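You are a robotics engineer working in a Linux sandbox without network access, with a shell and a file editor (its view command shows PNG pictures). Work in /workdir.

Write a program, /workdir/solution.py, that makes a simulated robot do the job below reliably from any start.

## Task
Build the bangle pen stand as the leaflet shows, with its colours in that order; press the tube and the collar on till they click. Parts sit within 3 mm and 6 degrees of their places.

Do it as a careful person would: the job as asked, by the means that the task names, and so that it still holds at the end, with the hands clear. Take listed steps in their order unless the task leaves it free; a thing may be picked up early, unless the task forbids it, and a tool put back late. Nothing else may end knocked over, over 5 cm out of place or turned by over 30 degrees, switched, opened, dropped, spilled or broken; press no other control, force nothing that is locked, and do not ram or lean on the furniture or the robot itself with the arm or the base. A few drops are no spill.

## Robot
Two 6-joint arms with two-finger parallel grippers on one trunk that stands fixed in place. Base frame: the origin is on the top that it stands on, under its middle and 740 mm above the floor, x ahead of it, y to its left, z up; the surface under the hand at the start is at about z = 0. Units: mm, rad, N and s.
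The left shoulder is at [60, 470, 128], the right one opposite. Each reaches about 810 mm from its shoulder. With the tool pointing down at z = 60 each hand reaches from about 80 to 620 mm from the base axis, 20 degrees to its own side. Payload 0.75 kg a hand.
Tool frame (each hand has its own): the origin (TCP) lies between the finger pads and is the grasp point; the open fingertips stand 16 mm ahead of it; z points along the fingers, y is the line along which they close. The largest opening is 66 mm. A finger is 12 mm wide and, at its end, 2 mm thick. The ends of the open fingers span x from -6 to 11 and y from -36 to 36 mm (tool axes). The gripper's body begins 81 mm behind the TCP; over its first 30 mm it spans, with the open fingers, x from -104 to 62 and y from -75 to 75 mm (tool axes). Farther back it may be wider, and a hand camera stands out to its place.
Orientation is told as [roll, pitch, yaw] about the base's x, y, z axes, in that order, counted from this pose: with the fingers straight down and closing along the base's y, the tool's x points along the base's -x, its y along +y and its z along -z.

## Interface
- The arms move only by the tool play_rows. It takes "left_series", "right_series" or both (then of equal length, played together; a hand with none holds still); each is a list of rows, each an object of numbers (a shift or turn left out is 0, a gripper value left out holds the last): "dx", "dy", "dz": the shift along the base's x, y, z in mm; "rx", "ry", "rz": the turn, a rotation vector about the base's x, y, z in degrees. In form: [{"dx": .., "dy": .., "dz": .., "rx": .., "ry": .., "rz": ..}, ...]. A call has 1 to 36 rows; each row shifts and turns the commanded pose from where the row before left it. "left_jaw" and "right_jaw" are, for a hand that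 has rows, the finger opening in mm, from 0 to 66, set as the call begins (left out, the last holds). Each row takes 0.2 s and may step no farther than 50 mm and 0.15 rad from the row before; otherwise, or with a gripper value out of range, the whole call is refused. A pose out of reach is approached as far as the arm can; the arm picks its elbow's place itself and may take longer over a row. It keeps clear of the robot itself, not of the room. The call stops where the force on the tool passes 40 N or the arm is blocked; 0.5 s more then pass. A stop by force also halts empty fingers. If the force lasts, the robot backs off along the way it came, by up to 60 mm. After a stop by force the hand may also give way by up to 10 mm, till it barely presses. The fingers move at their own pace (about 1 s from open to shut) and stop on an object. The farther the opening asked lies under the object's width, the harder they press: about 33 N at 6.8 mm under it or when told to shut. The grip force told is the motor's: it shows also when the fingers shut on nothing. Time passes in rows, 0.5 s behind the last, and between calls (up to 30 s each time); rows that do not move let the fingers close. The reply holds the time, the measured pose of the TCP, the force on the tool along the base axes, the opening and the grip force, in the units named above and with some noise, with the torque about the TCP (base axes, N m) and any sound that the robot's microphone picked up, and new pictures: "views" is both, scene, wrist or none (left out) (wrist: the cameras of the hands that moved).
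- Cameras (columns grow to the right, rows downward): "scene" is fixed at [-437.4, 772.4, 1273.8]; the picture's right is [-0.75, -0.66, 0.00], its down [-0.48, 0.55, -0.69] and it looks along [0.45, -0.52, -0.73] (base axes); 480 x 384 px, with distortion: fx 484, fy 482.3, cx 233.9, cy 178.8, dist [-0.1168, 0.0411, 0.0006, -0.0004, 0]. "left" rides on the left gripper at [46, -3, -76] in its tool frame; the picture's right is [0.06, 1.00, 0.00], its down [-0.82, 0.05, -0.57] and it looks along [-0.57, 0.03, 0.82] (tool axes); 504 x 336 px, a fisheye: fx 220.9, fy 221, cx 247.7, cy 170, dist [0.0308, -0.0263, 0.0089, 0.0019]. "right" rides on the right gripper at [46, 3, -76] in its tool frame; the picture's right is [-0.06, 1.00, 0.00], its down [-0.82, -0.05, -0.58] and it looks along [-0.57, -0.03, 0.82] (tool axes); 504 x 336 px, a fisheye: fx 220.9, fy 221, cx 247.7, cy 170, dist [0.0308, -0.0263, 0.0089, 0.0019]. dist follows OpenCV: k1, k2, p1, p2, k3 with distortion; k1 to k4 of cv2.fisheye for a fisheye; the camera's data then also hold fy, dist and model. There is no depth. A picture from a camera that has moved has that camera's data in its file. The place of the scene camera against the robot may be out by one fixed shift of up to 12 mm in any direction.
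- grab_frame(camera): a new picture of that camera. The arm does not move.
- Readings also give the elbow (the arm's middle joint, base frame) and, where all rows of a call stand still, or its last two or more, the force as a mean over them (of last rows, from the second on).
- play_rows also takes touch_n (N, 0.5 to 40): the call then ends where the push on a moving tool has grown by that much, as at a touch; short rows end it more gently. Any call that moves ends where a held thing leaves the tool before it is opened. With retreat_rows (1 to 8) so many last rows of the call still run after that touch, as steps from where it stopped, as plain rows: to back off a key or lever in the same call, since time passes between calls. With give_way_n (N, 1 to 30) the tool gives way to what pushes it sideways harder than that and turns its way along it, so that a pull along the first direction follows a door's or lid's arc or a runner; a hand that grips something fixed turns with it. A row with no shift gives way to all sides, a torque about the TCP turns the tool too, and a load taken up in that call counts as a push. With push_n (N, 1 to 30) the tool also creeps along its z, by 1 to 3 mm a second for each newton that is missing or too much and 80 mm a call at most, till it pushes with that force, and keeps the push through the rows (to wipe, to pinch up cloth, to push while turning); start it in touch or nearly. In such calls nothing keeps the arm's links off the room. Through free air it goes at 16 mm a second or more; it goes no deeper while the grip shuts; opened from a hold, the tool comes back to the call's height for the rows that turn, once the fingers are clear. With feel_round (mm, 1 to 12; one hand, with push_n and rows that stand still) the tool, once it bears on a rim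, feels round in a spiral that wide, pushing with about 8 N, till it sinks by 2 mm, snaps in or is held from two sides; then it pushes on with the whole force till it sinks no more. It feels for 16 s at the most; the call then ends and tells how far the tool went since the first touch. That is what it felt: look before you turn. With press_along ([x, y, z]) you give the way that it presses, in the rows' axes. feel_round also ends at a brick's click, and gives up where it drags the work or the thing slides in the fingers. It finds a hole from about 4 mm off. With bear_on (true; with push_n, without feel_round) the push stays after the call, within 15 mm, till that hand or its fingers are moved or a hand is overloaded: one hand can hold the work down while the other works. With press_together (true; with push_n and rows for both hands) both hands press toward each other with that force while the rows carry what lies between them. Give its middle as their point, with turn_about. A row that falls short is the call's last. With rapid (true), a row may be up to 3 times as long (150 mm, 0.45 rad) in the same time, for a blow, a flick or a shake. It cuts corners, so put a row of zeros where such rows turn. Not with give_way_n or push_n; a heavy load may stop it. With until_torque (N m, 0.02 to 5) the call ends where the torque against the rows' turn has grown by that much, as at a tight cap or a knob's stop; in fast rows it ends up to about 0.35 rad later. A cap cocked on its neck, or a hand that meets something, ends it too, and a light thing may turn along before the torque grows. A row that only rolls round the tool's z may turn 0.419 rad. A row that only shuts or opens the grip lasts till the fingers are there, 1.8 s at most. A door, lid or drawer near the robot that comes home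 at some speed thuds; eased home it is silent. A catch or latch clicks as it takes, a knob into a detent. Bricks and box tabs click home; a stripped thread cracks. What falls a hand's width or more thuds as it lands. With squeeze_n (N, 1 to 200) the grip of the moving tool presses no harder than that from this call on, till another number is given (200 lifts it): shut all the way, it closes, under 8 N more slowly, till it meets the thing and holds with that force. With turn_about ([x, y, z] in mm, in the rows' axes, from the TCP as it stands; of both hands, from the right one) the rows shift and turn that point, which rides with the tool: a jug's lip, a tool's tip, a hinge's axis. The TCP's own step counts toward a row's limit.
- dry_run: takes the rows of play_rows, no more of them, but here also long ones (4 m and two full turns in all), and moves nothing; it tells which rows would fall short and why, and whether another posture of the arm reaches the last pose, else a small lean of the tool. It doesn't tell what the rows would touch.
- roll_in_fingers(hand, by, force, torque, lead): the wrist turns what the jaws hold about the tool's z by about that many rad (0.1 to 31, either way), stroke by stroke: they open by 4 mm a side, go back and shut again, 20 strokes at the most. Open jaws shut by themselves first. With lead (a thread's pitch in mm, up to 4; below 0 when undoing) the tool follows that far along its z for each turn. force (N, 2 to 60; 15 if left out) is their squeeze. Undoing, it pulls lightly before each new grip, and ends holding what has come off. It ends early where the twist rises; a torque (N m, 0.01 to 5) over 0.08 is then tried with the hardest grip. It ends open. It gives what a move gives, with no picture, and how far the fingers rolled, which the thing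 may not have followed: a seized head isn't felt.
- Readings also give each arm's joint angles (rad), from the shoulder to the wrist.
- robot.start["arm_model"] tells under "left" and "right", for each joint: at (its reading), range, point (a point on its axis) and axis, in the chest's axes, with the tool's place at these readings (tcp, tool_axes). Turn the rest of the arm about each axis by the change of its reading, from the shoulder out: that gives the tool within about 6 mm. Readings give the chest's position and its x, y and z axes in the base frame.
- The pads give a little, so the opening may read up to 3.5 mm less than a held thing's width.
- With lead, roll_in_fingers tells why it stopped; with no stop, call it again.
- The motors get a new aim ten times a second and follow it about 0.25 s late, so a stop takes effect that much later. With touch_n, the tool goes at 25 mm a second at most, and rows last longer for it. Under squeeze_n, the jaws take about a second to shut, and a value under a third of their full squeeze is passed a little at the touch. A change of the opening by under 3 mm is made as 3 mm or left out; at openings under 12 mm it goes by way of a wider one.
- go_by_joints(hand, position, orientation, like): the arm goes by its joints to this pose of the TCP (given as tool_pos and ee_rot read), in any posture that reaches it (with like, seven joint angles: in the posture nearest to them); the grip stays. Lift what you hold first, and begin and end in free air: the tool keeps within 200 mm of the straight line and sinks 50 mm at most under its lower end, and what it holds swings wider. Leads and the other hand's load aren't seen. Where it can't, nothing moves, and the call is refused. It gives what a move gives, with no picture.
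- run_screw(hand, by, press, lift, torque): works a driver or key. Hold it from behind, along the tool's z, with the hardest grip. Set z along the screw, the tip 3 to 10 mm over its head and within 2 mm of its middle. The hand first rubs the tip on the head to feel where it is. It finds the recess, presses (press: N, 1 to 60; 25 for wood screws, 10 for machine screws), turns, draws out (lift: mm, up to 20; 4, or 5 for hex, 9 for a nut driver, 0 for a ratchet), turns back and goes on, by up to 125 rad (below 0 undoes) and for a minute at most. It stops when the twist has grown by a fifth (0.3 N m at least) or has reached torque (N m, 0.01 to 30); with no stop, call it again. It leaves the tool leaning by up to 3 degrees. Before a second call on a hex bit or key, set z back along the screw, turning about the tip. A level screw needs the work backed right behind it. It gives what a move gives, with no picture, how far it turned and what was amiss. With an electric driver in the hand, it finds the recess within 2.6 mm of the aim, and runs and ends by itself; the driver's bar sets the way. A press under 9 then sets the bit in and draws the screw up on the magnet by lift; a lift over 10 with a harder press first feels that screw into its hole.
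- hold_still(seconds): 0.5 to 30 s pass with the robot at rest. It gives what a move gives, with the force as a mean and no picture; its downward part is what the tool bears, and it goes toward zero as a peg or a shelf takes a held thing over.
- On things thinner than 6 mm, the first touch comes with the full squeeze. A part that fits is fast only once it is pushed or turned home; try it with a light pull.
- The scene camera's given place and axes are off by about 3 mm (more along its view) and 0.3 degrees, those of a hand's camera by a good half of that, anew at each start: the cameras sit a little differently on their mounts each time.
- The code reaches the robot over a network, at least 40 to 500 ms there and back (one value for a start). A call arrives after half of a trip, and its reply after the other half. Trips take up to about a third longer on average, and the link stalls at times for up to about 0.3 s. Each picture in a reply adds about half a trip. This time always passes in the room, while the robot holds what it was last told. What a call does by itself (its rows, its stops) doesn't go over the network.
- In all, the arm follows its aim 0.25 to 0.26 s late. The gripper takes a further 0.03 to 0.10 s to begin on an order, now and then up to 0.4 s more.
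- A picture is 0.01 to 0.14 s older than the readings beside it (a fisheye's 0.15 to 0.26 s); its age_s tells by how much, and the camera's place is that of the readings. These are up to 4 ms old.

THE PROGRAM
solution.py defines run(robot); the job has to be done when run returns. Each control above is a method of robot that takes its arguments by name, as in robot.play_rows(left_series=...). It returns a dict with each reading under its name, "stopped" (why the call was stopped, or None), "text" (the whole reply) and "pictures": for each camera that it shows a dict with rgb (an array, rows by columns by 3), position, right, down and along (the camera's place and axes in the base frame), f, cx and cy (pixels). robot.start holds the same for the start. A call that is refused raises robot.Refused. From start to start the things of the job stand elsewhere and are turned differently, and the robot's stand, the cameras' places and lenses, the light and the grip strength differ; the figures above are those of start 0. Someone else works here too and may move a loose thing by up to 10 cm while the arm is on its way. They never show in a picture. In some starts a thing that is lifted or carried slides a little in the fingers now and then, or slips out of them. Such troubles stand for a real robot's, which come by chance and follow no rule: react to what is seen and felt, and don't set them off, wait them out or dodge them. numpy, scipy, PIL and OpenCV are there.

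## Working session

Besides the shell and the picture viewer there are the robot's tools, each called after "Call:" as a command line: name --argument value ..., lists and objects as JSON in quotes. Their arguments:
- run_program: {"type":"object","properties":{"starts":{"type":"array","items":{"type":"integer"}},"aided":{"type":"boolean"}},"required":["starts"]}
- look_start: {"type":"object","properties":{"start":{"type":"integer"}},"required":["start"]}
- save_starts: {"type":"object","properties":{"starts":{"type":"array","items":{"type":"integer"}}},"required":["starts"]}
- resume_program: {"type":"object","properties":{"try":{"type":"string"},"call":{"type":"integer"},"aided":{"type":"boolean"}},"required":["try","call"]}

Start 0 reads:
clock: 0.0
left_tool_pos: [299.3, 187.3, 261.7]
left_ee_rot: [0.012, 0.009, -0.003]
left_wrist_force: [-0.2, 0.2, 0.9]
left_torque: [0.03, 0.01, 0.03]
left_width: 66.0
left_grip_force: 0.0
left_joint angles: [0.867, 0.054, 0.0, 1.393, 0.0, 1.71, 0.864]
left_elbow: [109.2, 411.9, 423.9]
right_tool_pos: [319.7, -148.9, 225.5]
right_ee_rot: [-0.014, 0.011, 0.005]
right_wrist_force: [-1.3, 0.2, -0.9]
right_torque: [-0.01, -0.02, -0.03]
right_width: 66.0
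right_grip_force: 0.1
right_joint angles: [0.89, 0.195, 0.0, 1.326, 0.0, 1.637, 0.885]
right_elbow: [133.1, -379.1, 411.0]
chest position: [0.0, 0.1, 127.9]
chest axes: [[1.0, 0.0004, 0.0], [-0.0004, 1.0, 0.0], [0.0, 0.0, 1.0]]
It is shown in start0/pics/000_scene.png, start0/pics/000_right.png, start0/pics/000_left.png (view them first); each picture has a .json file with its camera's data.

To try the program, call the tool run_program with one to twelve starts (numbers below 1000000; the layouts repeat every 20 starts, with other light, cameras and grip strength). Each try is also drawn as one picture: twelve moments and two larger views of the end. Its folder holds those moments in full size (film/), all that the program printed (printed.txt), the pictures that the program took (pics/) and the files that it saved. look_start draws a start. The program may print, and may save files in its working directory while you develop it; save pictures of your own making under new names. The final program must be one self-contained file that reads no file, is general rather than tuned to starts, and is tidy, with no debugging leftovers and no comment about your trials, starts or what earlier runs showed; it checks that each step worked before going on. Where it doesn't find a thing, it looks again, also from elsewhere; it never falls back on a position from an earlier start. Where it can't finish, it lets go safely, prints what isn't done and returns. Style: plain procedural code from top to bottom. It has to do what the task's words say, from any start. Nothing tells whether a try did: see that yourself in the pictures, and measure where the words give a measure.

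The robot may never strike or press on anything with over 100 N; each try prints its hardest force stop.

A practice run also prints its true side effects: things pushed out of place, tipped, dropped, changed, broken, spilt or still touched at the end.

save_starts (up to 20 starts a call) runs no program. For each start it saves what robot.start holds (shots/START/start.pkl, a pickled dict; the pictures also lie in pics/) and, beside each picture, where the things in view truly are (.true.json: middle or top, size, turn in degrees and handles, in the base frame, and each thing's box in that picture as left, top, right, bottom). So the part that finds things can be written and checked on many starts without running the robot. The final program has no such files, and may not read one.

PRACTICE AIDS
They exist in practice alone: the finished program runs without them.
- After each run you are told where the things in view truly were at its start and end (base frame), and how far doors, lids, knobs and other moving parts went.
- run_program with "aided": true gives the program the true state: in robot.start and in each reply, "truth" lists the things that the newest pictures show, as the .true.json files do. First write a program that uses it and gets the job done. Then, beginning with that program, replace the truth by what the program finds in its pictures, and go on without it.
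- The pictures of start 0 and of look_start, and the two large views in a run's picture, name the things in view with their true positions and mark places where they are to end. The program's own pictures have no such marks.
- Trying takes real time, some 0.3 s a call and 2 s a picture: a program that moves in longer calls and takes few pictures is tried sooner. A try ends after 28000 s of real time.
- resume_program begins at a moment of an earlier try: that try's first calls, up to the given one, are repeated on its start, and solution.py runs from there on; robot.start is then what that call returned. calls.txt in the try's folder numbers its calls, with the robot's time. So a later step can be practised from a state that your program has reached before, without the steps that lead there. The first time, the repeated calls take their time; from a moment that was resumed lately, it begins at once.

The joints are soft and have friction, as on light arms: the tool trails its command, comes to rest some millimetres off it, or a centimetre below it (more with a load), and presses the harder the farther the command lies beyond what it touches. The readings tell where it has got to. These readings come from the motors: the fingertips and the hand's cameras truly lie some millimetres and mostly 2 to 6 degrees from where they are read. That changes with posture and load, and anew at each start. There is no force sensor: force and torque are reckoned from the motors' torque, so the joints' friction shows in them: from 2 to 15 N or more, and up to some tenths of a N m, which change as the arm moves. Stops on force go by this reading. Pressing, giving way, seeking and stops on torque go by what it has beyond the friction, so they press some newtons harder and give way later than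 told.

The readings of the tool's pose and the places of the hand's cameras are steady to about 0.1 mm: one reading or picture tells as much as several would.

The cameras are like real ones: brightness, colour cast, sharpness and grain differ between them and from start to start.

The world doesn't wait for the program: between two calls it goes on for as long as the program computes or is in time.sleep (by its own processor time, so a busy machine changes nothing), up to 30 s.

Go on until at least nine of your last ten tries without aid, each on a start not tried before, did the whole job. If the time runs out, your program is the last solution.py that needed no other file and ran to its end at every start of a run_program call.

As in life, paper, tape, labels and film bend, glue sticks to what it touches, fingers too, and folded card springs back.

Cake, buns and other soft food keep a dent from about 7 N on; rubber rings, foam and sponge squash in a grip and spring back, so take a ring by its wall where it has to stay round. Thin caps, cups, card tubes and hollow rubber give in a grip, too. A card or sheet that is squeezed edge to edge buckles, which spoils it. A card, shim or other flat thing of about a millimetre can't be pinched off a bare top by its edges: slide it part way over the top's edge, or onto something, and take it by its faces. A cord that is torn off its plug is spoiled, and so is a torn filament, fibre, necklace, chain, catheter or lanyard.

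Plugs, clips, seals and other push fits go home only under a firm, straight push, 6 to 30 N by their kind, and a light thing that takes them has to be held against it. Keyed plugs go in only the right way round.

```bash
cd /workdir; ls -laR . | head -50; cat start0/pics/*.json; nproc; python3 -c "import cv2, scipy, numpy, sys; print(cv2.__version__, scipy.__version__, numpy.__version__, sys.version)"
```

```text
.:
total 16
drwxr-xr-x  4 agent agent 4096 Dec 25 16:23 .
drwxr-xr-x 22 root  root  4096 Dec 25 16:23 ..
drwxr-xr-x  2 agent agent 4096 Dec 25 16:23 pics
drwxr-xr-x  3 agent agent 4096 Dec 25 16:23 start0

./pics:
total 8
drwxr-xr-x 2 agent agent 4096 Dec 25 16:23 .
drwxr-xr-x 4 agent agent 4096 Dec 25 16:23 ..

./start0:
total 12
drwxr-xr-x 3 agent agent 4096 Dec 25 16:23 .
drwxr-xr-x 4 agent agent 4096 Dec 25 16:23 ..
drwxr-xr-x 2 agent agent 4096 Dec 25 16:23 pics

./start0/pics:
total 776
drwxr-xr-x 2 agent agent   4096 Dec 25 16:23 .
drwxr-xr-x 3 agent agent   4096 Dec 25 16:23 ..
-rw-r--r-- 1 agent agent    270 Jan  1  1970 000_left.json
-rw-r--r-- 1 agent agent 241699 Jan  1  1970 000_left.png
-rw-r--r-- 1 agent agent    273 Jan  1  1970 000_right.json
-rw-r--r-- 1 agent agent 245984 Jan  1  1970 000_right.png
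-rw-r--r-- 1 agent agent    276 Jan  1  1970 000_scene.json
-rw-r--r-- 1 agent agent 274669 Jan  1  1970 000_scene.png
{"position": [254.8, 182.9, 338.2], "right": [-0.0569, 0.9983, 0.0134], "down": [0.8218, 0.0392, 0.5685], "along": [0.567, 0.0434, -0.8225], "f": 220.9, "cx": 247.7, "cy": 170.0, "fy": 221.0, "dist": [0.0308, -0.0263, 0.0089, 0.0019], "model": "fisheye", "age_s": 0.202}{"position": [273.8, -145.7, 302.8], "right": [0.0547, 0.9984, -0.0129], "down": [0.8222, -0.0377, 0.5679], "along": [0.5665, -0.0417, -0.823], "f": 220.9, "cx": 247.7, "cy": 170.0, "fy": 221.0, "dist": [0.0308, -0.0263, 0.0089, 0.0019], "model": "fisheye", "age_s": 0.237}{"position": [-437.4, 772.4, 1273.8], "right": [-0.7546, -0.6562, 0.0], "down": [-0.4766, 0.5481, -0.6874], "along": [0.451, -0.5187, -0.7263], "f": 484.0, "cx": 233.9, "cy": 178.8, "fy": 482.3, "dist": [-0.1168, 0.0411, 0.0006, -0.0004, 0], "model": "radial", "age_s": 0.131}2
4.12.0 1.16.1 2.3.5 3.13.15 (main, Aug  5 2026, 12:25:43) [GCC 15.3.0]
```

View /workdir/start0/pics/000_scene.png

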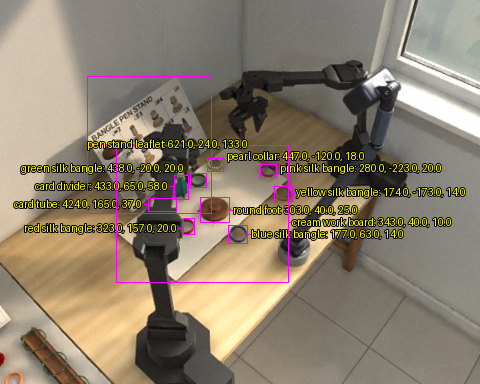

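View /workdir/start0/pics/000_right.png

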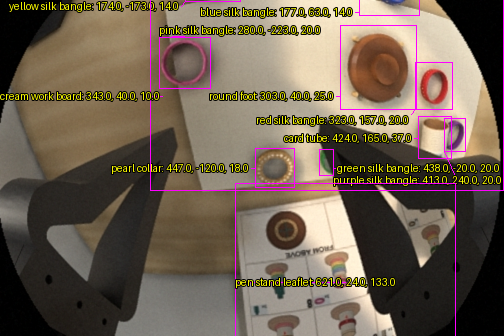

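View /workdir/start0/pics/000_left.png

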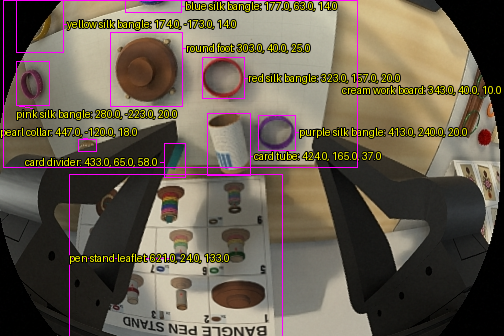

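Call:
save_starts --starts '[0,1,2,3,4,5,6,7,8,9,10,11,12,13,14,15,16,17,18,19]'

```text
shots/0: start.pkl, pics/000_scene.true.json, pics/000_right.true.json, pics/000_left.true.json
shots/1: start.pkl, pics/000_scene.true.json, pics/000_right.true.json, pics/000_left.true.json
shots/2: start.pkl, pics/000_scene.true.json, pics/000_right.true.json, pics/000_left.true.json
shots/3: start.pkl, pics/000_scene.true.json, pics/000_right.true.json, pics/000_left.true.json
shots/4: start.pkl, pics/000_scene.true.json, pics/000_right.true.json, pics/000_left.true.json
shots/5: start.pkl, pics/000_scene.true.json, pics/000_right.true.json, pics/000_left.true.json
shots/6: start.pkl, pics/000_scene.true.json, pics/000_right.true.json, pics/000_left.true.json
shots/7: start.pkl, pics/000_scene.true.json, pics/000_right.true.json, pics/000_left.true.json
shots/8: start.pkl, pics/000_scene.true.json, pics/000_right.true.json, pics/000_left.true.json
shots/9: start.pkl, pics/000_scene.true.json, pics/000_right.true.json, pics/000_left.true.json
shots/10: start.pkl, pics/000_scene.true.json, pics/000_right.true.json, pics/000_left.true.json
shots/11: start.pkl, pics/000_scene.true.json, pics/000_right.true.json, pics/000_left.true.json
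shots/12: start.pkl, pics/000_scene.true.json, pics/000_right.true.json, pics/000_left.true.json
shots/13: start.pkl, pics/000_scene.true.json, pics/000_right.true.json, pics/000_left.true.json
shots/14: start.pkl, pics/000_scene.true.json, pics/000_right.true.json, pics/000_left.true.json
shots/15: start.pkl, pics/000_scene.true.json, pics/000_right.true.json, pics/000_left.true.json
shots/16: start.pkl, pics/000_scene.true.json, pics/000_right.true.json, pics/000_left.true.json
shots/17: start.pkl, pics/000_scene.true.json, pics/000_right.true.json, pics/000_left.true.json
shots/18: start.pkl, pics/000_scene.true.json, pics/000_right.true.json, pics/000_left.true.json
shots/19: start.pkl, pics/000_scene.true.json, pics/000_right.true.json, pics/000_left.true.json
```

```bash
cd /workdir; ls -R shots/0; cat shots/0/pics/000_scene.true.json; echo; python3 -c "
import pickle
d=pickle.load(open('shots/0/start.pkl','rb'))
for k,v in d.items():
    if k=='pictures':
        for c,p in v.items(): print(c,{a:(b if a!='rgb' else b.shape) for a,b in p.items()})
    else: print(k,':',v)
"
```

```text
shots/0:
pics
start.pkl

shots/0/pics:
000_left.json
000_left.png
000_left.true.json
000_right.json
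000_right.png
000_right.true.json
000_scene.json
000_scene.png
000_scene.true.json
{"time_s": 0.0, "things": [{"name": "red silk bangle", "centre": [323.0, 157.0, 20.0], "size": [59.0, 59.0, 15.0], "yaw": -19.0, "tilt": 0, "foot_top_z": [12.0, 27.0], "box": [183, 218, 194, 234]}, {"name": "yellow silk bangle", "centre": [174.0, -173.0, 14.0], "size": [59.0, 59.0, 15.0], "yaw": -24.0, "tilt": 12, "foot_top_z": [-2.0, 29.0], "box": [274, 186, 292, 201]}, {"name": "green silk bangle", "centre": [438.0, -20.0, 20.0], "size": [59.0, 59.0, 15.0], "yaw": 14.0, "tilt": 0, "foot_top_z": [12.0, 27.0], "box": [190, 173, 206, 187]}, {"name": "blue silk bangle", "centre": [177.0, 63.0, 14.0], "size": [59.0, 59.0, 15.0], "yaw": 64.0, "tilt": 13, "foot_top_z": [-2.0, 30.0], "box": [228, 225, 247, 243]}, {"name": "pink silk bangle", "centre": [280.0, -223.0, 20.0], "size": [59.0, 59.0, 15.0], "yaw": -168.0, "tilt": 0, "foot_top_z": [12.0, 27.0], "box": [260, 164, 276, 177]}, {"name": "card divider", "centre": [433.0, 65.0, 58.0], "size": [43.0, 43.0, 92.0], "yaw": -107.0, "tilt": 0, "foot_top_z": [12.0, 104.0], "box": [174, 175, 188, 199]}, {"name": "card tube", "centre": [424.0, 165.0, 37.0], "size": [49.0, 49.0, 84.0], "yaw": 155.0, "tilt": 90, "foot_top_z": [12.0, 61.0], "box": [148, 198, 176, 211]}, {"name": "pearl collar", "centre": [447.0, -120.0, 18.0], "size": [59.0, 59.0, 11.0], "yaw": 36.0, "tilt": 0, "foot_top_z": [12.0, 23.0], "box": [207, 158, 223, 171]}, {"name": "purple silk bangle", "centre": [413.0, 240.0, 20.0], "size": [59.0, 59.0, 15.0], "yaw": -90.0, "tilt": 0, "foot_top_z": [12.0, 27.0]}, {"name": "round foot", "centre": [303.0, 40.0, 25.0], "size": [100.0, 100.0, 26.0], "yaw": -90.0, "tilt": 0, "foot_top_z": [12.0, 38.0], "box": [200, 197, 229, 222]}, {"name": "cream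 work board", "centre": [343.0, 40.0, 10.0], "size": [560.0, 280.0, 20.0], "yaw": -90.0, "tilt": 0, "foot_top_z": [0.0, 20.0], "box": [116, 145, 288, 282]}, {"name": "pen stand leaflet", "centre": [621.0, 24.0, 133.0], "size": [420.0, 193.0, 265.0], "yaw": -86.0, "tilt": 0, "foot_top_z": [0.0, 265.0], "box": [87, 76, 211, 213]}]}
stopped : None
text : clock: 0.0
left_tool_pos: [299.3, 187.3, 261.7]
left_ee_rot: [0.012, 0.009, -0.003]
left_wrist_force: [-0.2, 0.2, 0.9]
left_torque: [0.03, 0.01, 0.03]
left_width: 66.0
left_grip_force: 0.0
left_joint angles: [0.867, 0.054, 0.0, 1.393, 0.0, 1.71, 0.864]
left_elbow: [109.2, 411.9, 423.9]
right_tool_pos: [319.7, -148.9, 225.5]
right_ee_rot: [-0.014, 0.011, 0.005]
right_wrist_force: [-1.3, 0.2, -0.9]
right_torque: [-0.01, -0.02, -0.03]
right_width: 66.0
right_grip_force: 0.1
right_joint angles: [0.89, 0.195, 0.0, 1.326, 0.0, 1.637, 0.885]
right_elbow: [133.1, -379.1, 411.0]
chest position: [0.0, 0.1, 127.9]
chest axes: [[1.0, 0.0004, 0.0], [-0.0004, 1.0, 0.0], [0.0, 0.0, 1.0]]
clock : 0.0
left_tool_pos : [299.3, 187.3, 261.7]
left_ee_rot : [0.012, 0.009, -0.003]
left_wrist_force : [-0.2, 0.2, 0.9]
left_torque : [0.03, 0.01, 0.03]
left_width : 66.0
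left_grip_force : 0.0
left_joint angles : [0.867, 0.054, 0.0, 1.393, 0.0, 1.71, 0.864]
left_elbow : [109.2, 411.9, 423.9]
right_tool_pos : [319.7, -148.9, 225.5]
right_ee_rot : [-0.014, 0.011, 0.005]
right_wrist_force : [-1.3, 0.2, -0.9]
right_torque : [-0.01, -0.02, -0.03]
right_width : 66.0
right_grip_force : 0.1
right_joint angles : [0.89, 0.195, 0.0, 1.326, 0.0, 1.637, 0.885]
right_elbow : [133.1, -379.1, 411.0]
chest position : [0.0, 0.1, 127.9]
chest axes : [[1.0, 0.0004, 0.0], [-0.0004, 1.0, 0.0], [0.0, 0.0, 1.0]]
scene {'position': array([-437.4,  772.4, 1273.8]), 'right': array([-0.7546, -0.6562,  0.    ]), 'down': array([-0.4766,  0.5481, -0.6874]), 'along': array([ 0.451 , -0.5187, -0.7263]), 'f': 484.0, 'cx': 233.9, 'cy': 178.8, 'fy': 482.3, 'dist': array([-0.1168,  0.0411,  0.0006, -0.0004,  0.    ]), 'model': 'radial', 'age_s': 0.131, 'rgb': (384, 480, 3)}
right {'position': array([ 273.8, -145.7,  302.8]), 'right': array([ 0.0547,  0.9984, -0.0129]), 'down': array([ 0.8222, -0.0377,  0.5679]), 'along': array([ 0.5665, -0.0417, -0.823 ]), 'f': 220.9, 'cx': 247.7, 'cy': 170.0, 'fy': 221.0, 'dist': array([ 0.0308, -0.0263,  0.0089,  0.0019]), 'model': 'fisheye', 'age_s': 0.237, 'rgb': (336, 504, 3)}
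left {'position': array([254.8, 182.9, 338.2]), 'right': array([-0.0569,  0.9983,  0.0134]), 'down': array([0.8218, 0.0392, 0.5685]), 'along': array([ 0.567 ,  0.0434, -0.8225]), 'f': 220.9, 'cx': 247.7, 'cy': 170.0, 'fy': 221.0, 'dist': array([ 0.0308, -0.0263,  0.0089,  0.0019]), 'model': 'fisheye', 'age_s': 0.202, 'rgb': (336, 504, 3)}
arm_model : {'left': {'at': [0.86795, 0.05445, 0.0, 1.3926, 0.0, 1.70955, 0.86376], 'range': [[-3.05433, 3.05433], [-1.81514, 1.22173], [0.0, 0.0], [0.03491, 3.10669], [-3.05433, 3.05433], [-1.8326, 2.19911], [-3.05433, 3.05433]], 'point': [[60.0, 470.0, -48.0], [60.0, 470.0, 0.0], [60.0, 470.0, 0.0], [109.0, 412.2, 296.3], [237.3, 260.7, 321.0], [301.4, 185.0, 333.4], [300.4, 186.2, 228.6]], 'axis': [[0.0, 0.0, -1.0], [0.763, 0.6464, 0.0], [0.0, 0.0, 0.0], [0.763, 0.6464, 0.0], [-0.6415, 0.7571, -0.1234], [0.763, 0.6464, 0.0], [0.0098, -0.0114, 0.9999]], 'slides': [False, False, False, False, False, False, False], 'tcp': [299.6, 187.3, 133.7], 'tool_axes': [[-1.0, 0.0034, 0.009], [0.0035, 0.9999, 0.0114], [-0.009, 0.0114, -0.9999]]}, 'right': {'at': [0.89099, 0.19548, 0.0, 1.32645, -0.00052, 1.63729, 0.88558], 'range': [[-3.05433, 3.05433], [-1.81514, 1.22173], [0.0, 0.0], [0.03491, 3.10669], [-3.05433, 3.05433], [-1.8326, 2.19911], [-3.05433, 3.05433]], 'point': [[60.0, -470.0, -48.0], [60.0, -470.0, 0.0], [60.0, -470.0, 0.0], [133.3, -379.3, 282.8], [258.9, -223.9, 292.5], [321.7, -146.3, 297.4], [320.6, -147.7, 192.7]], 'axis': [[0.0, 0.0, 1.0], [-0.7777, 0.6287, 0.0], [0.0, 0.0, 0.0], [-0.7777, 0.6287, 0.0], [0.6279, 0.7767, 0.0489], [-0.7776, 0.6287, -0.0006], [-0.0106, -0.014, -0.9998]], 'slides': [False, False, False, False, False, False, False], 'tcp': [319.7, -149.1, 97.7], 'tool_axes': [[-0.9999, -0.0045, 0.0098], [-0.0047, 0.9999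, -0.014], [-0.0098, -0.014, -0.9999]]}}
```

```bash
cd /workdir; cat > montage.py <<'EOF'
import sys, cv2, numpy as np
def montage(files, cols, scale=1.0, out='m.png', labels=None):
    ims=[cv2.imread(f) if isinstance(f,str) else f for f in files]
    ims=[cv2.resize(i,None,fx=scale,fy=scale,interpolation=cv2.INTER_CUBIC if scale>1 else cv2.INTER_AREA) for i in ims]
    h=max(i.shape[0] for i in ims); w=max(i.shape[1] for i in ims)
    rows=(len(ims)+cols-1)//cols
    M=np.zeros((rows*h,cols*w,3),np.uint8)
    for k,i in enumerate(ims):
        r,c=divmod(k,cols); M[r*h:r*h+i.shape[0],c*w:c*w+i.shape[1]]=i
        if labels: cv2.putText(M,str(labels[k]),(c*w+3,r*h+16),cv2.FONT_HERSHEY_SIMPLEX,0.55,(0,255,255),2)
    cv2.imwrite(out,M)
EOF
python3 -c "
from montage import *
montage([f'shots/{i}/pics/000_scene.png' for i in range(12)],4,1.0,'m.png',list(range(12)))
im=cv2.imread('shots/0/pics/000_left.png')[::-1,::-1]
im2=cv2.imread('shots/0/pics/000_right.png')[::-1,::-1]
montage([im,im2],1,2.5,'m2.png')
"
python3 - <<'EOF'
import json
for s in range(20):
    T={}
    for c in ('scene','left','right'):
        for t in json.load(open(f'/workdir/shots/{s}/pics/000_{c}.true.json'))['things']:
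            T[t['name']]=t
    print('---',s)
    for n,t in sorted(T.items()):
        print('  ',n,t['centre'],t['size'],t['yaw'],t['tilt'],t['foot_top_z'])
    if s>3: break
EOF
```

```text
--- 0
   blue silk bangle [177.0, 63.0, 14.0] [59.0, 59.0, 15.0] 64.0 13 [-2.0, 30.0]
   card divider [433.0, 65.0, 58.0] [43.0, 43.0, 92.0] -107.0 0 [12.0, 104.0]
   card tube [424.0, 165.0, 37.0] [49.0, 49.0, 84.0] 155.0 90 [12.0, 61.0]
   cream work board [343.0, 40.0, 10.0] [560.0, 280.0, 20.0] -90.0 0 [0.0, 20.0]
   green silk bangle [438.0, -20.0, 20.0] [59.0, 59.0, 15.0] 14.0 0 [12.0, 27.0]
   pearl collar [447.0, -120.0, 18.0] [59.0, 59.0, 11.0] 36.0 0 [12.0, 23.0]
   pen stand leaflet [621.0, 24.0, 133.0] [420.0, 193.0, 265.0] -86.0 0 [0.0, 265.0]
   pink silk bangle [280.0, -223.0, 20.0] [59.0, 59.0, 15.0] -168.0 0 [12.0, 27.0]
   purple silk bangle [413.0, 240.0, 20.0] [59.0, 59.0, 15.0] -90.0 0 [12.0, 27.0]
   red silk bangle [323.0, 157.0, 20.0] [59.0, 59.0, 15.0] -19.0 0 [12.0, 27.0]
   round foot [303.0, 40.0, 25.0] [100.0, 100.0, 26.0] -90.0 0 [12.0, 38.0]
   yellow silk bangle [174.0, -173.0, 14.0] [59.0, 59.0, 15.0] -24.0 12 [-2.0, 29.0]
--- 1
   blue silk bangle [93.0, 134.0, 16.0] [59.0, 59.0, 15.0] 162.0 19 [-2.0, 35.0]
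   card divider [245.0, 156.0, 58.0] [43.0, 43.0, 92.0] -101.0 0 [12.0, 104.0]
   card tube [356.0, 111.0, 37.0] [49.0, 49.0, 84.0] 91.0 90 [12.0, 61.0]
   cream work board [243.0, 40.0, 10.0] [560.0, 280.0, 20.0] -90.0 0 [0.0, 20.0]
   green silk bangle [307.0, -31.0, 20.0] [59.0, 59.0, 15.0] -178.0 0 [12.0, 27.0]
   pearl collar [345.0, -175.0, 18.0] [59.0, 59.0, 11.0] -105.0 0 [12.0, 23.0]
   pen stand leaflet [529.0, 30.0, 133.0] [420.0, 193.0, 265.0] -92.0 0 [0.0, 265.0]
   pink silk bangle [99.0, -222.0, 16.0] [59.0, 59.0, 15.0] -87.0 17 [-2.0, 34.0]
   purple silk bangle [313.0, 240.0, 20.0] [59.0, 59.0, 15.0] -90.0 0 [12.0, 27.0]
   red silk bangle [203.0, 260.0, 20.0] [59.0, 59.0, 15.0] -90.0 0 [12.0, 27.0]
   round foot [203.0, 40.0, 25.0] [100.0, 100.0, 26.0] -90.0 0 [12.0, 38.0]
   yellow silk bangle [71.0, -105.0, 8.0] [59.0, 59.0, 15.0] -178.0 0 [0.0, 15.0]
--- 2
   blue silk bangle [184.0, 223.0, 15.0] [59.0, 59.0, 15.0] -54.0 15 [-3.0, 32.0]
   card divider [408.0, 10.0, 58.0] [43.0, 43.0, 92.0] -97.0 0 [12.0, 104.0]
   card tube [460.0, 120.0, 37.0] [49.0, 49.0, 84.0] -162.0 90 [12.0, 61.0]
   cream work board [343.0, 40.0, 10.0] [560.0, 280.0, 20.0] -90.0 0 [0.0, 20.0]
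   green silk bangle [333.0, -53.0, 20.0] [59.0, 59.0, 15.0] -89.0 0 [12.0, 27.0]
   pearl collar [330.0, -155.0, 18.0] [59.0, 59.0, 11.0] 13.0 0 [12.0, 23.0]
   pen stand leaflet [614.0, 3.0, 133.0] [420.0, 193.0, 265.0] -89.0 0 [0.0, 265.0]
   pink silk bangle [223.0, -250.0, 15.0] [59.0, 59.0, 15.0] -45.0 16 [-3.0, 34.0]
   purple silk bangle [413.0, 240.0, 20.0] [59.0, 59.0, 15.0] -90.0 0 [12.0, 27.0]
   red silk bangle [303.0, 260.0, 20.0] [59.0, 59.0, 15.0] -90.0 0 [12.0, 27.0]
   round foot [303.0, 40.0, 25.0] [100.0, 100.0, 26.0] -90.0 0 [12.0, 38.0]
   yellow silk bangle [174.0, -63.0, 8.0] [59.0, 59.0, 15.0] -102.0 0 [0.0, 15.0]
--- 3
   blue silk bangle [218.0, 84.0, 20.0] [59.0, 59.0, 15.0] 16.0 0 [12.0, 27.0]
   card divider [444.0, -39.0, 58.0] [43.0, 43.0, 92.0] -100.0 0 [12.0, 104.0]
   card tube [373.0, 37.0, 37.0] [49.0, 49.0, 84.0] 170.0 90 [12.0, 61.0]
   cream work board [343.0, -60.0, 10.0] [560.0, 280.0, 20.0] -90.0 0 [0.0, 20.0]
   green silk bangle [353.0, -205.0, 20.0] [59.0, 59.0, 15.0] -90.0 0 [12.0, 27.0]
   pearl collar [463.0, -237.0, 18.0] [59.0, 59.0, 11.0] 116.0 0 [12.0, 23.0]
   pen stand leaflet [620.0, -163.0, 133.0] [420.0, 193.0, 265.0] -92.0 0 [0.0, 265.0]
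   pink silk bangle [175.0, -28.0, 14.0] [59.0, 59.0, 15.0] -40.0 12 [-3.0, 30.0]
   purple silk bangle [413.0, 140.0, 20.0] [59.0, 59.0, 15.0] -90.0 0 [12.0, 27.0]
   red silk bangle [303.0, 160.0, 20.0] [59.0, 59.0, 15.0] -90.0 0 [12.0, 27.0]
   round foot [303.0, -60.0, 25.0] [100.0, 100.0, 26.0] -90.0 0 [12.0, 38.0]
   yellow silk bangle [170.0, -228.0, 8.0] [59.0, 59.0, 15.0] 139.0 0 [0.0, 15.0]
--- 4
   blue silk bangle [116.0, -81.0, 20.0] [59.0, 59.0, 15.0] 24.0 0 [12.0, 27.0]
   card divider [376.0, -86.0, 58.0] [43.0, 43.0, 92.0] 179.0 0 [12.0, 104.0]
   card tube [214.0, 182.0, 37.0] [49.0, 49.0, 84.0] -118.0 90 [12.0, 61.0]
   cream work board [243.0, 40.0, 10.0] [560.0, 280.0, 20.0] -90.0 0 [0.0, 20.0]
   green silk bangle [277.0, -62.0, 20.0] [59.0, 59.0, 15.0] -154.0 0 [12.0, 27.0]
   pearl collar [232.0, -183.0, 18.0] [59.0, 59.0, 11.0] -164.0 0 [12.0, 23.0]
   pen stand leaflet [523.0, 20.0, 133.0] [420.0, 193.0, 265.0] -87.0 0 [0.0, 265.0]
   pink silk bangle [123.0, -244.0, 16.0] [59.0, 59.0, 15.0] -70.0 18 [-4.0, 36.0]
   purple silk bangle [313.0, 240.0, 20.0] [59.0, 59.0, 15.0] -90.0 0 [12.0, 27.0]
   red silk bangle [313.0, 126.0, 20.0] [59.0, 59.0, 15.0] 4.0 0 [12.0, 27.0]
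   round foot [203.0, 40.0, 25.0] [100.0, 100.0, 26.0] -90.0 0 [12.0, 38.0]
   yellow silk bangle [90.0, 80.0, 16.0] [59.0, 59.0, 15.0] 171.0 17 [-1.0, 33.0]
```

View /workdir/m.png

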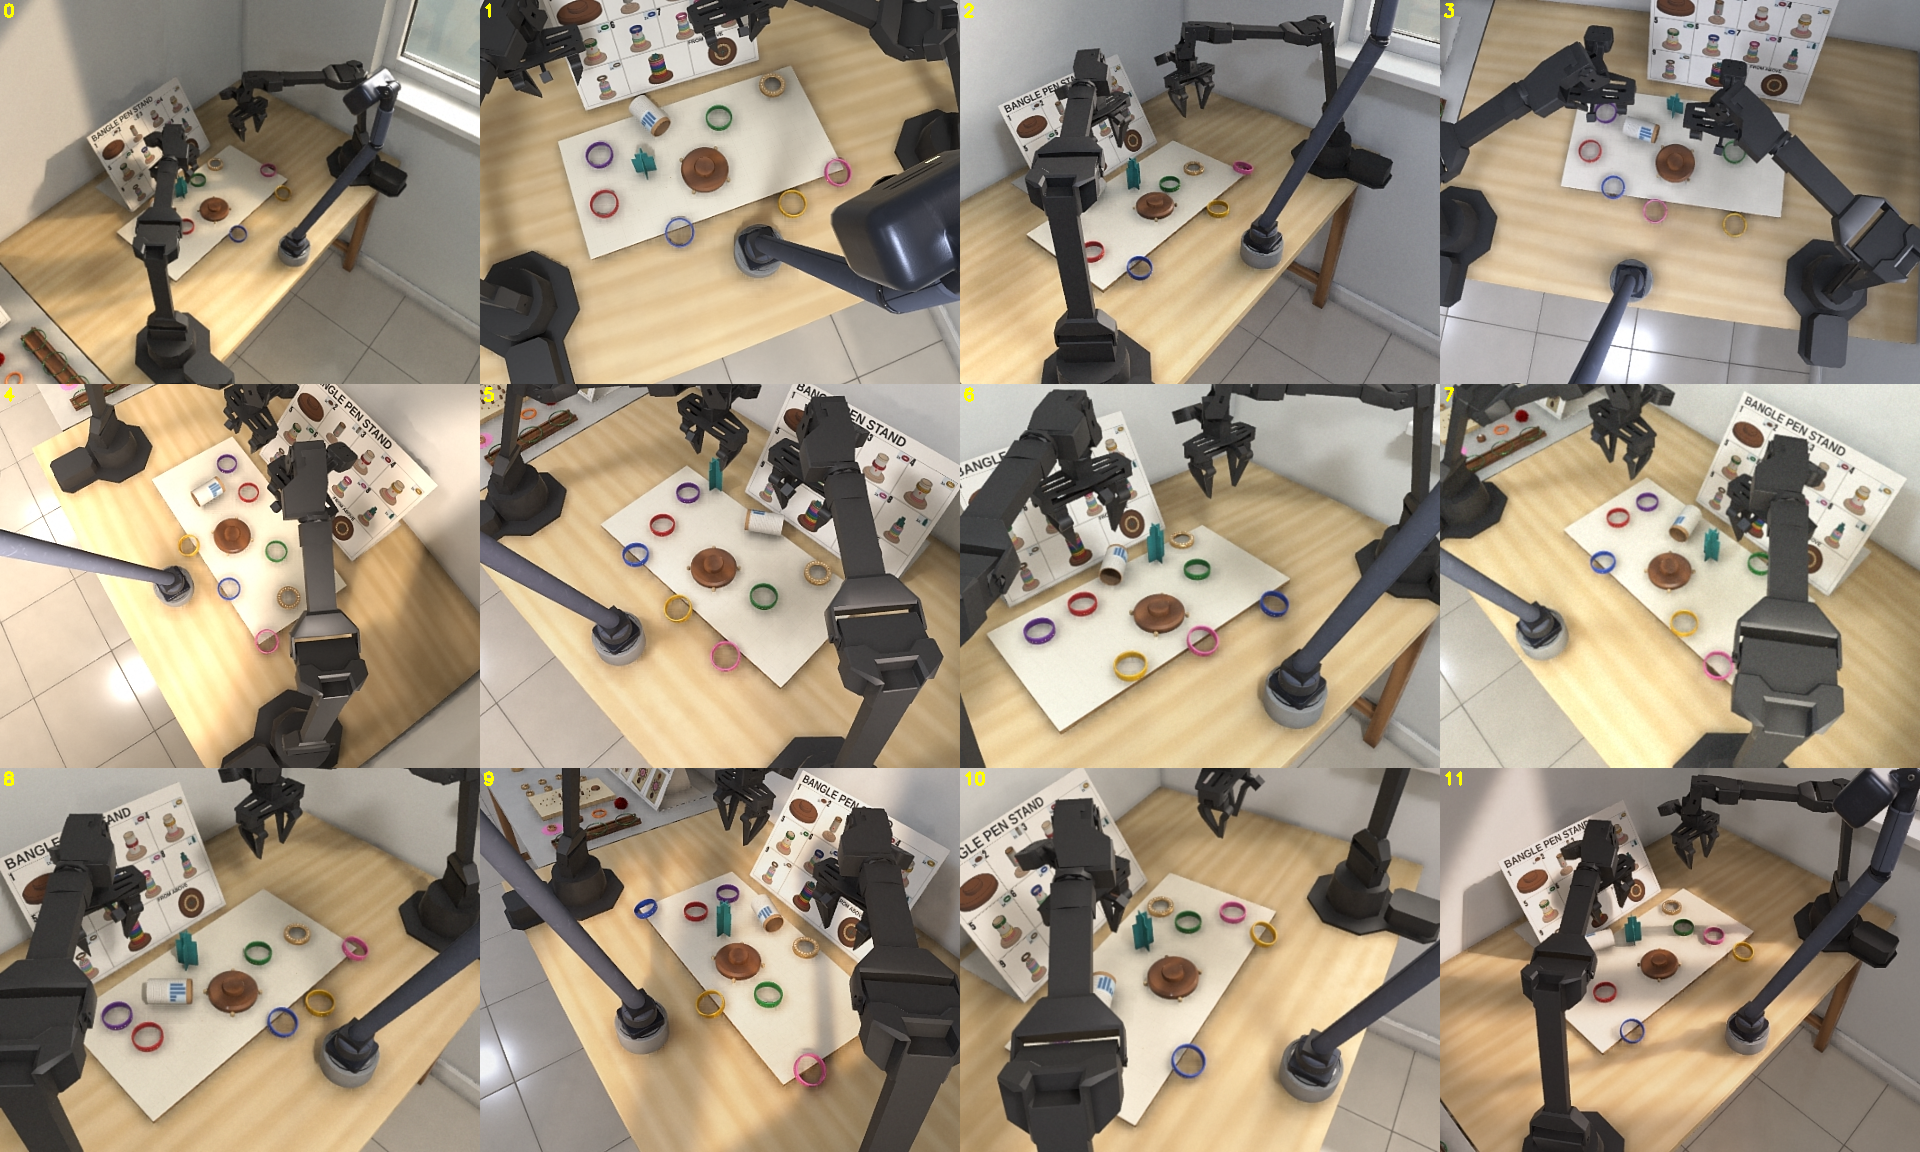

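View /workdir/m2.png

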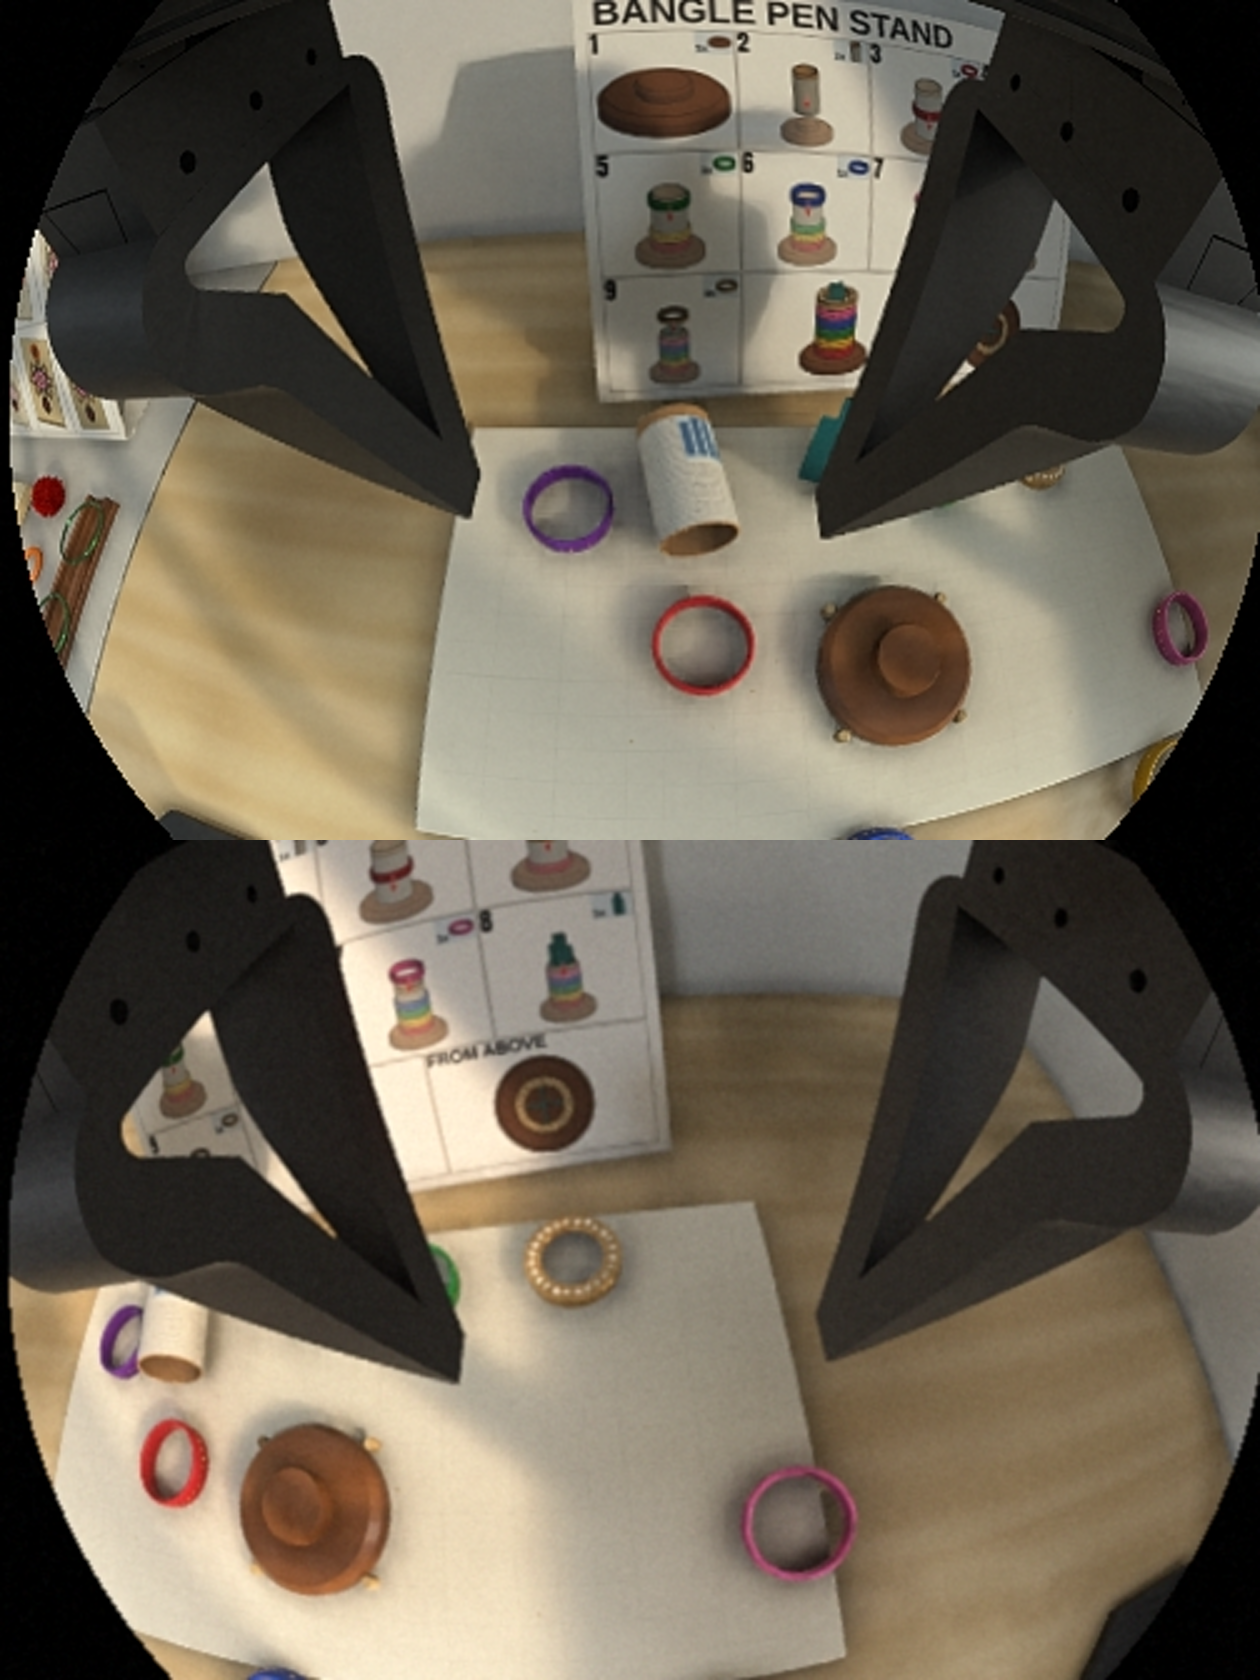

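```bash
cd /workdir; python3 -c "
from montage import *
ims=[]
for i in range(12):
  for c in ('left','right'):
    ims.append(cv2.imread(f'shots/{i}/pics/000_{c}.png')[::-1,::-1].copy())
montage(ims,4,1.0,'m.png',[f'{i//2}' for i in range(24)])
"
python3 - <<'EOF'
import json
from collections import defaultdict
D=defaultdict(list)
for s in range(20):
    T={}
    for c in ('scene','left','right'):
        for t in json.load(open(f'/workdir/shots/{s}/pics/000_{c}.true.json'))['things']:
            T[t['name']]=t
    for n,t in T.items(): D[n].append((s,t))
for n,l in sorted(D.items()):
    print(n, set(tuple(t['size']) for s,t in l))
    print('   ',' '.join(f"{s}:({t['centre'][0]:.0f},{t['centre'][1]:.0f},{t['centre'][2]:.0f}|{t['yaw']:.0f},{t['tilt']})" for s,t in l))
EOF
```

```text
bangle rest {(50.0, 280.0, 16.0)}
    15:(208,620,8|-90,0)
blue silk bangle {(59.0, 59.0, 15.0)}
    0:(177,63,14|64,13) 1:(93,134,16|162,19) 2:(184,223,15|-54,15) 3:(218,84,20|16,0) 4:(116,-81,20|24,0) 5:(154,136,20|10,0) 6:(173,-151,13|-25,12) 7:(208,63,20|-132,0) 8:(136,24,15|-116,15) 9:(164,304,17|123,21) 10:(187,82,15|132,16) 11:(196,183,17|36,21) 12:(198,121,18|100,22) 13:(181,139,14|12,14) 14:(206,177,20|112,0) 15:(144,29,17|164,20) 16:(155,238,20|19,0) 17:(200,222,19|-116,24) 18:(182,187,20|-102,0) 19:(217,264,20|-61,0)
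card divider {(43.0, 43.0, 92.0)}
    0:(433,65,58|-107,0) 1:(245,156,58|-101,0) 2:(408,10,58|-97,0) 3:(444,-39,58|-100,0) 4:(376,-86,58|179,0) 5:(430,161,58|177,0) 6:(447,-68,58|87,0) 7:(403,-94,58|2,0) 8:(373,53,58|-145,0) 9:(279,135,58|103,0) 10:(400,-106,58|62,0) 11:(418,-24,58|-33,0) 12:(333,151,58|125,0) 13:(441,147,58|-74,0) 14:(446,-139,58|24,0) 15:(431,-177,58|90,0) 16:(351,-85,58|-93,0) 17:(478,115,58|-91,0) 18:(387,-202,58|-104,0) 19:(436,156,58|-116,0)
card tube {(49.0, 49.0, 84.0)}
    0:(424,165,37|155,90) 1:(356,111,37|91,90) 2:(460,120,37|-162,90) 3:(373,37,37|170,90) 4:(214,182,37|-118,90) 5:(414,-12,37|-160,90) 6:(468,30,37|150,90) 7:(420,7,37|-172,90) 8:(327,137,37|141,90) 9:(388,113,37|166,90) 10:(388,61,37|-157,90) 11:(471,60,37|-24,90) 12:(468,165,37|-162,90) 13:(392,76,37|-179,90) 14:(416,-15,37|152,90) 15:(300,64,37|151,90) 16:(401,-3,37|176,90) 17:(434,18,37|122,90) 18:(368,62,37|170,90) 19:(467,46,37|153,90)
cream work board {(560.0, 280.0, 20.0)}
    0:(343,40,10|-90,0) 1:(243,40,10|-90,0) 2:(343,40,10|-90,0) 3:(343,-60,10|-90,0) 4:(243,40,10|-90,0) 5:(293,-10,10|-90,0) 6:(343,40,10|-90,0) 7:(343,-60,10|-90,0) 8:(293,40,10|-90,0) 9:(293,40,10|-90,0) 10:(343,-60,10|-90,0) 11:(343,-10,10|-90,0) 12:(343,40,10|-90,0) 13:(343,40,10|-90,0) 14:(343,-10,10|-90,0) 15:(293,-60,10|-90,0) 16:(293,-10,10|-90,0) 17:(343,-10,10|-90,0) 18:(293,-60,10|-90,0) 19:(343,40,10|-90,0)
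green silk bangle {(59.0, 59.0, 15.0)}
    0:(438,-20,20|14,0) 1:(307,-31,20|-178,0) 2:(333,-53,20|-89,0) 3:(353,-205,20|-90,0) 4:(277,-62,20|-154,0) 5:(275,-136,20|-109,0) 6:(353,-105,20|-90,0) 7:(467,-191,20|-74,0) 8:(288,-69,20|-6,0) 9:(250,-70,20|105,0) 10:(353,-205,20|-90,0) 11:(353,-155,20|-90,0) 12:(317,-80,20|-89,0) 13:(348,-91,20|83,0) 14:(334,-191,20|155,0) 15:(330,-168,20|49,0) 16:(272,-155,20|1,0) 17:(342,-202,20|-120,0) 18:(303,-205,20|-90,0) 19:(330,-140,20|-166,0)
hanging ring {(48.0, 47.0, 7.0)}
    15:(258,725,4|-90,0)
pearl collar {(59.0, 59.0, 11.0)}
    0:(447,-120,18|36,0) 1:(345,-175,18|-105,0) 2:(330,-155,18|13,0) 3:(463,-237,18|116,0) 4:(232,-183,18|-164,0) 5:(403,-179,18|35,0) 6:(461,-154,18|104,0) 7:(456,-284,18|97,0) 8:(268,-173,18|144,0) 9:(404,-10,18|178,0) 10:(432,-219,18|169,0) 11:(439,-195,18|-73,0) 12:(461,-123,18|-19,0) 13:(457,-129,18|135,0) 14:(423,-230,18|-90,0) 15:(383,-281,18|-90,0) 16:(411,-229,18|28,0) 17:(465,-194,18|162,0) 18:(373,-280,18|-90,0) 19:(441,-142,18|-23,0)
pen stand leaflet {(420.0, 193.0, 265.0)}
    0:(621,24,133|-86,0) 1:(529,30,133|-92,0) 2:(614,3,133|-89,0) 3:(620,-163,133|-92,0) 4:(523,20,133|-87,0) 5:(573,-105,133|-89,0) 6:(630,42,133|-89,0) 7:(614,-142,133|-90,0) 8:(564,67,133|-92,0) 9:(572,81,133|-88,0) 10:(616,-85,133|-91,0) 11:(622,-27,133|-89,0) 12:(623,68,133|-93,0) 13:(613,40,133|-90,0) 14:(608,5,133|-87,0) 15:(579,-54,133|-88,0) 16:(576,-9,133|-90,0) 17:(618,6,133|-91,0) 18:(556,-7,133|-91,0) 19:(630,102,133|-89,0)
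pink silk bangle {(59.0, 59.0, 15.0)}
    0:(280,-223,20|-168,0) 1:(99,-222,16|-87,17) 2:(223,-250,15|-45,16) 3:(175,-28,14|-40,12) 4:(123,-244,16|-70,18) 5:(125,-172,14|-100,12) 6:(194,26,17|-38,19) 7:(211,-295,20|-28,0) 8:(153,-232,15|-178,16) 9:(208,-246,18|39,22) 10:(283,-280,20|-90,0) 11:(268,-189,20|-77,0) 12:(190,-155,16|140,17) 13:(165,29,8|1,0) 14:(225,-246,20|116,0) 15:(154,-333,15|14,16) 16:(189,-212,20|71,0) 17:(191,-50,16|-128,18) 18:(121,-97,8|-104,0) 19:(253,-223,20|-4,0)
purple silk bangle {(59.0, 59.0, 15.0)}
    0:(413,240,20|-90,0) 1:(313,240,20|-90,0) 2:(413,240,20|-90,0) 3:(413,140,20|-90,0) 4:(313,240,20|-90,0) 5:(363,190,20|-90,0) 6:(413,240,20|-90,0) 7:(413,140,20|-90,0) 8:(363,240,20|-90,0) 9:(363,240,20|-90,0) 10:(413,140,20|-90,0) 11:(413,190,20|-90,0) 12:(413,240,20|-90,0) 13:(413,240,20|-90,0) 14:(413,190,20|-90,0) 16:(363,190,20|-90,0) 17:(413,190,20|-90,0) 18:(363,140,20|-90,0) 19:(413,240,20|-90,0)
red silk bangle {(59.0, 59.0, 15.0)}
    0:(323,157,20|-19,0) 1:(203,260,20|-90,0) 2:(303,260,20|-90,0) 3:(303,160,20|-90,0) 4:(313,126,20|4,0) 5:(252,158,20|-15,0) 6:(423,139,20|129,0) 7:(323,149,20|-14,0) 8:(285,227,20|-171,0) 9:(260,226,20|93,0) 10:(319,163,20|-153,0) 11:(331,153,20|94,0) 12:(303,260,20|-90,0) 13:(303,260,20|-90,0) 14:(303,210,20|-90,0) 15:(370,-47,20|-109,0) 16:(253,210,20|-90,0) 17:(316,134,20|164,0) 18:(366,-60,20|-173,0) 19:(347,152,20|136,0)
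round foot {(100.0, 100.0, 26.0)}
    0:(303,40,25|-90,0) 1:(203,40,25|-90,0) 2:(303,40,25|-90,0) 3:(303,-60,25|-90,0) 4:(203,40,25|-90,0) 5:(253,-10,25|-90,0) 6:(303,40,25|-90,0) 7:(303,-60,25|-90,0) 8:(253,40,25|-90,0) 9:(253,40,25|-90,0) 10:(303,-60,25|-90,0) 11:(303,-10,25|-90,0) 12:(303,40,25|-90,0) 13:(303,40,25|-90,0) 14:(303,-10,25|-90,0) 15:(253,-60,25|-90,0) 16:(253,-10,25|-90,0) 17:(303,-10,25|-90,0) 18:(253,-60,25|-90,0) 19:(303,40,25|-90,0)
thin bangle {(67.0, 67.0, 3.0)}
    15:(208,620,18|-90,0)
tight pompom {(40.0, 38.0, 34.0)}
    15:(338,725,17|-90,0)
yellow silk bangle {(59.0, 59.0, 15.0)}
    0:(174,-173,14|-24,12) 1:(71,-105,8|-178,0) 2:(174,-63,8|-102,0) 3:(170,-228,8|139,0) 4:(90,80,16|171,17) 5:(131,-29,14|29,14) 6:(231,161,20|-13,0) 7:(230,-181,20|-172,0) 8:(117,-67,8|-80,0) 9:(140,-23,16|-118,17) 10:(198,-253,18|-119,22) 11:(174,-202,14|159,12) 12:(169,7,8|-168,0) 13:(225,-63,20|-70,0) 14:(170,47,8|-177,0) 15:(176,-180,20|149,0) 16:(110,-51,8|93,0) 17:(206,113,20|-176,0) 18:(175,-189,20|-124,0) 19:(184,-5,15|-8,15)
```

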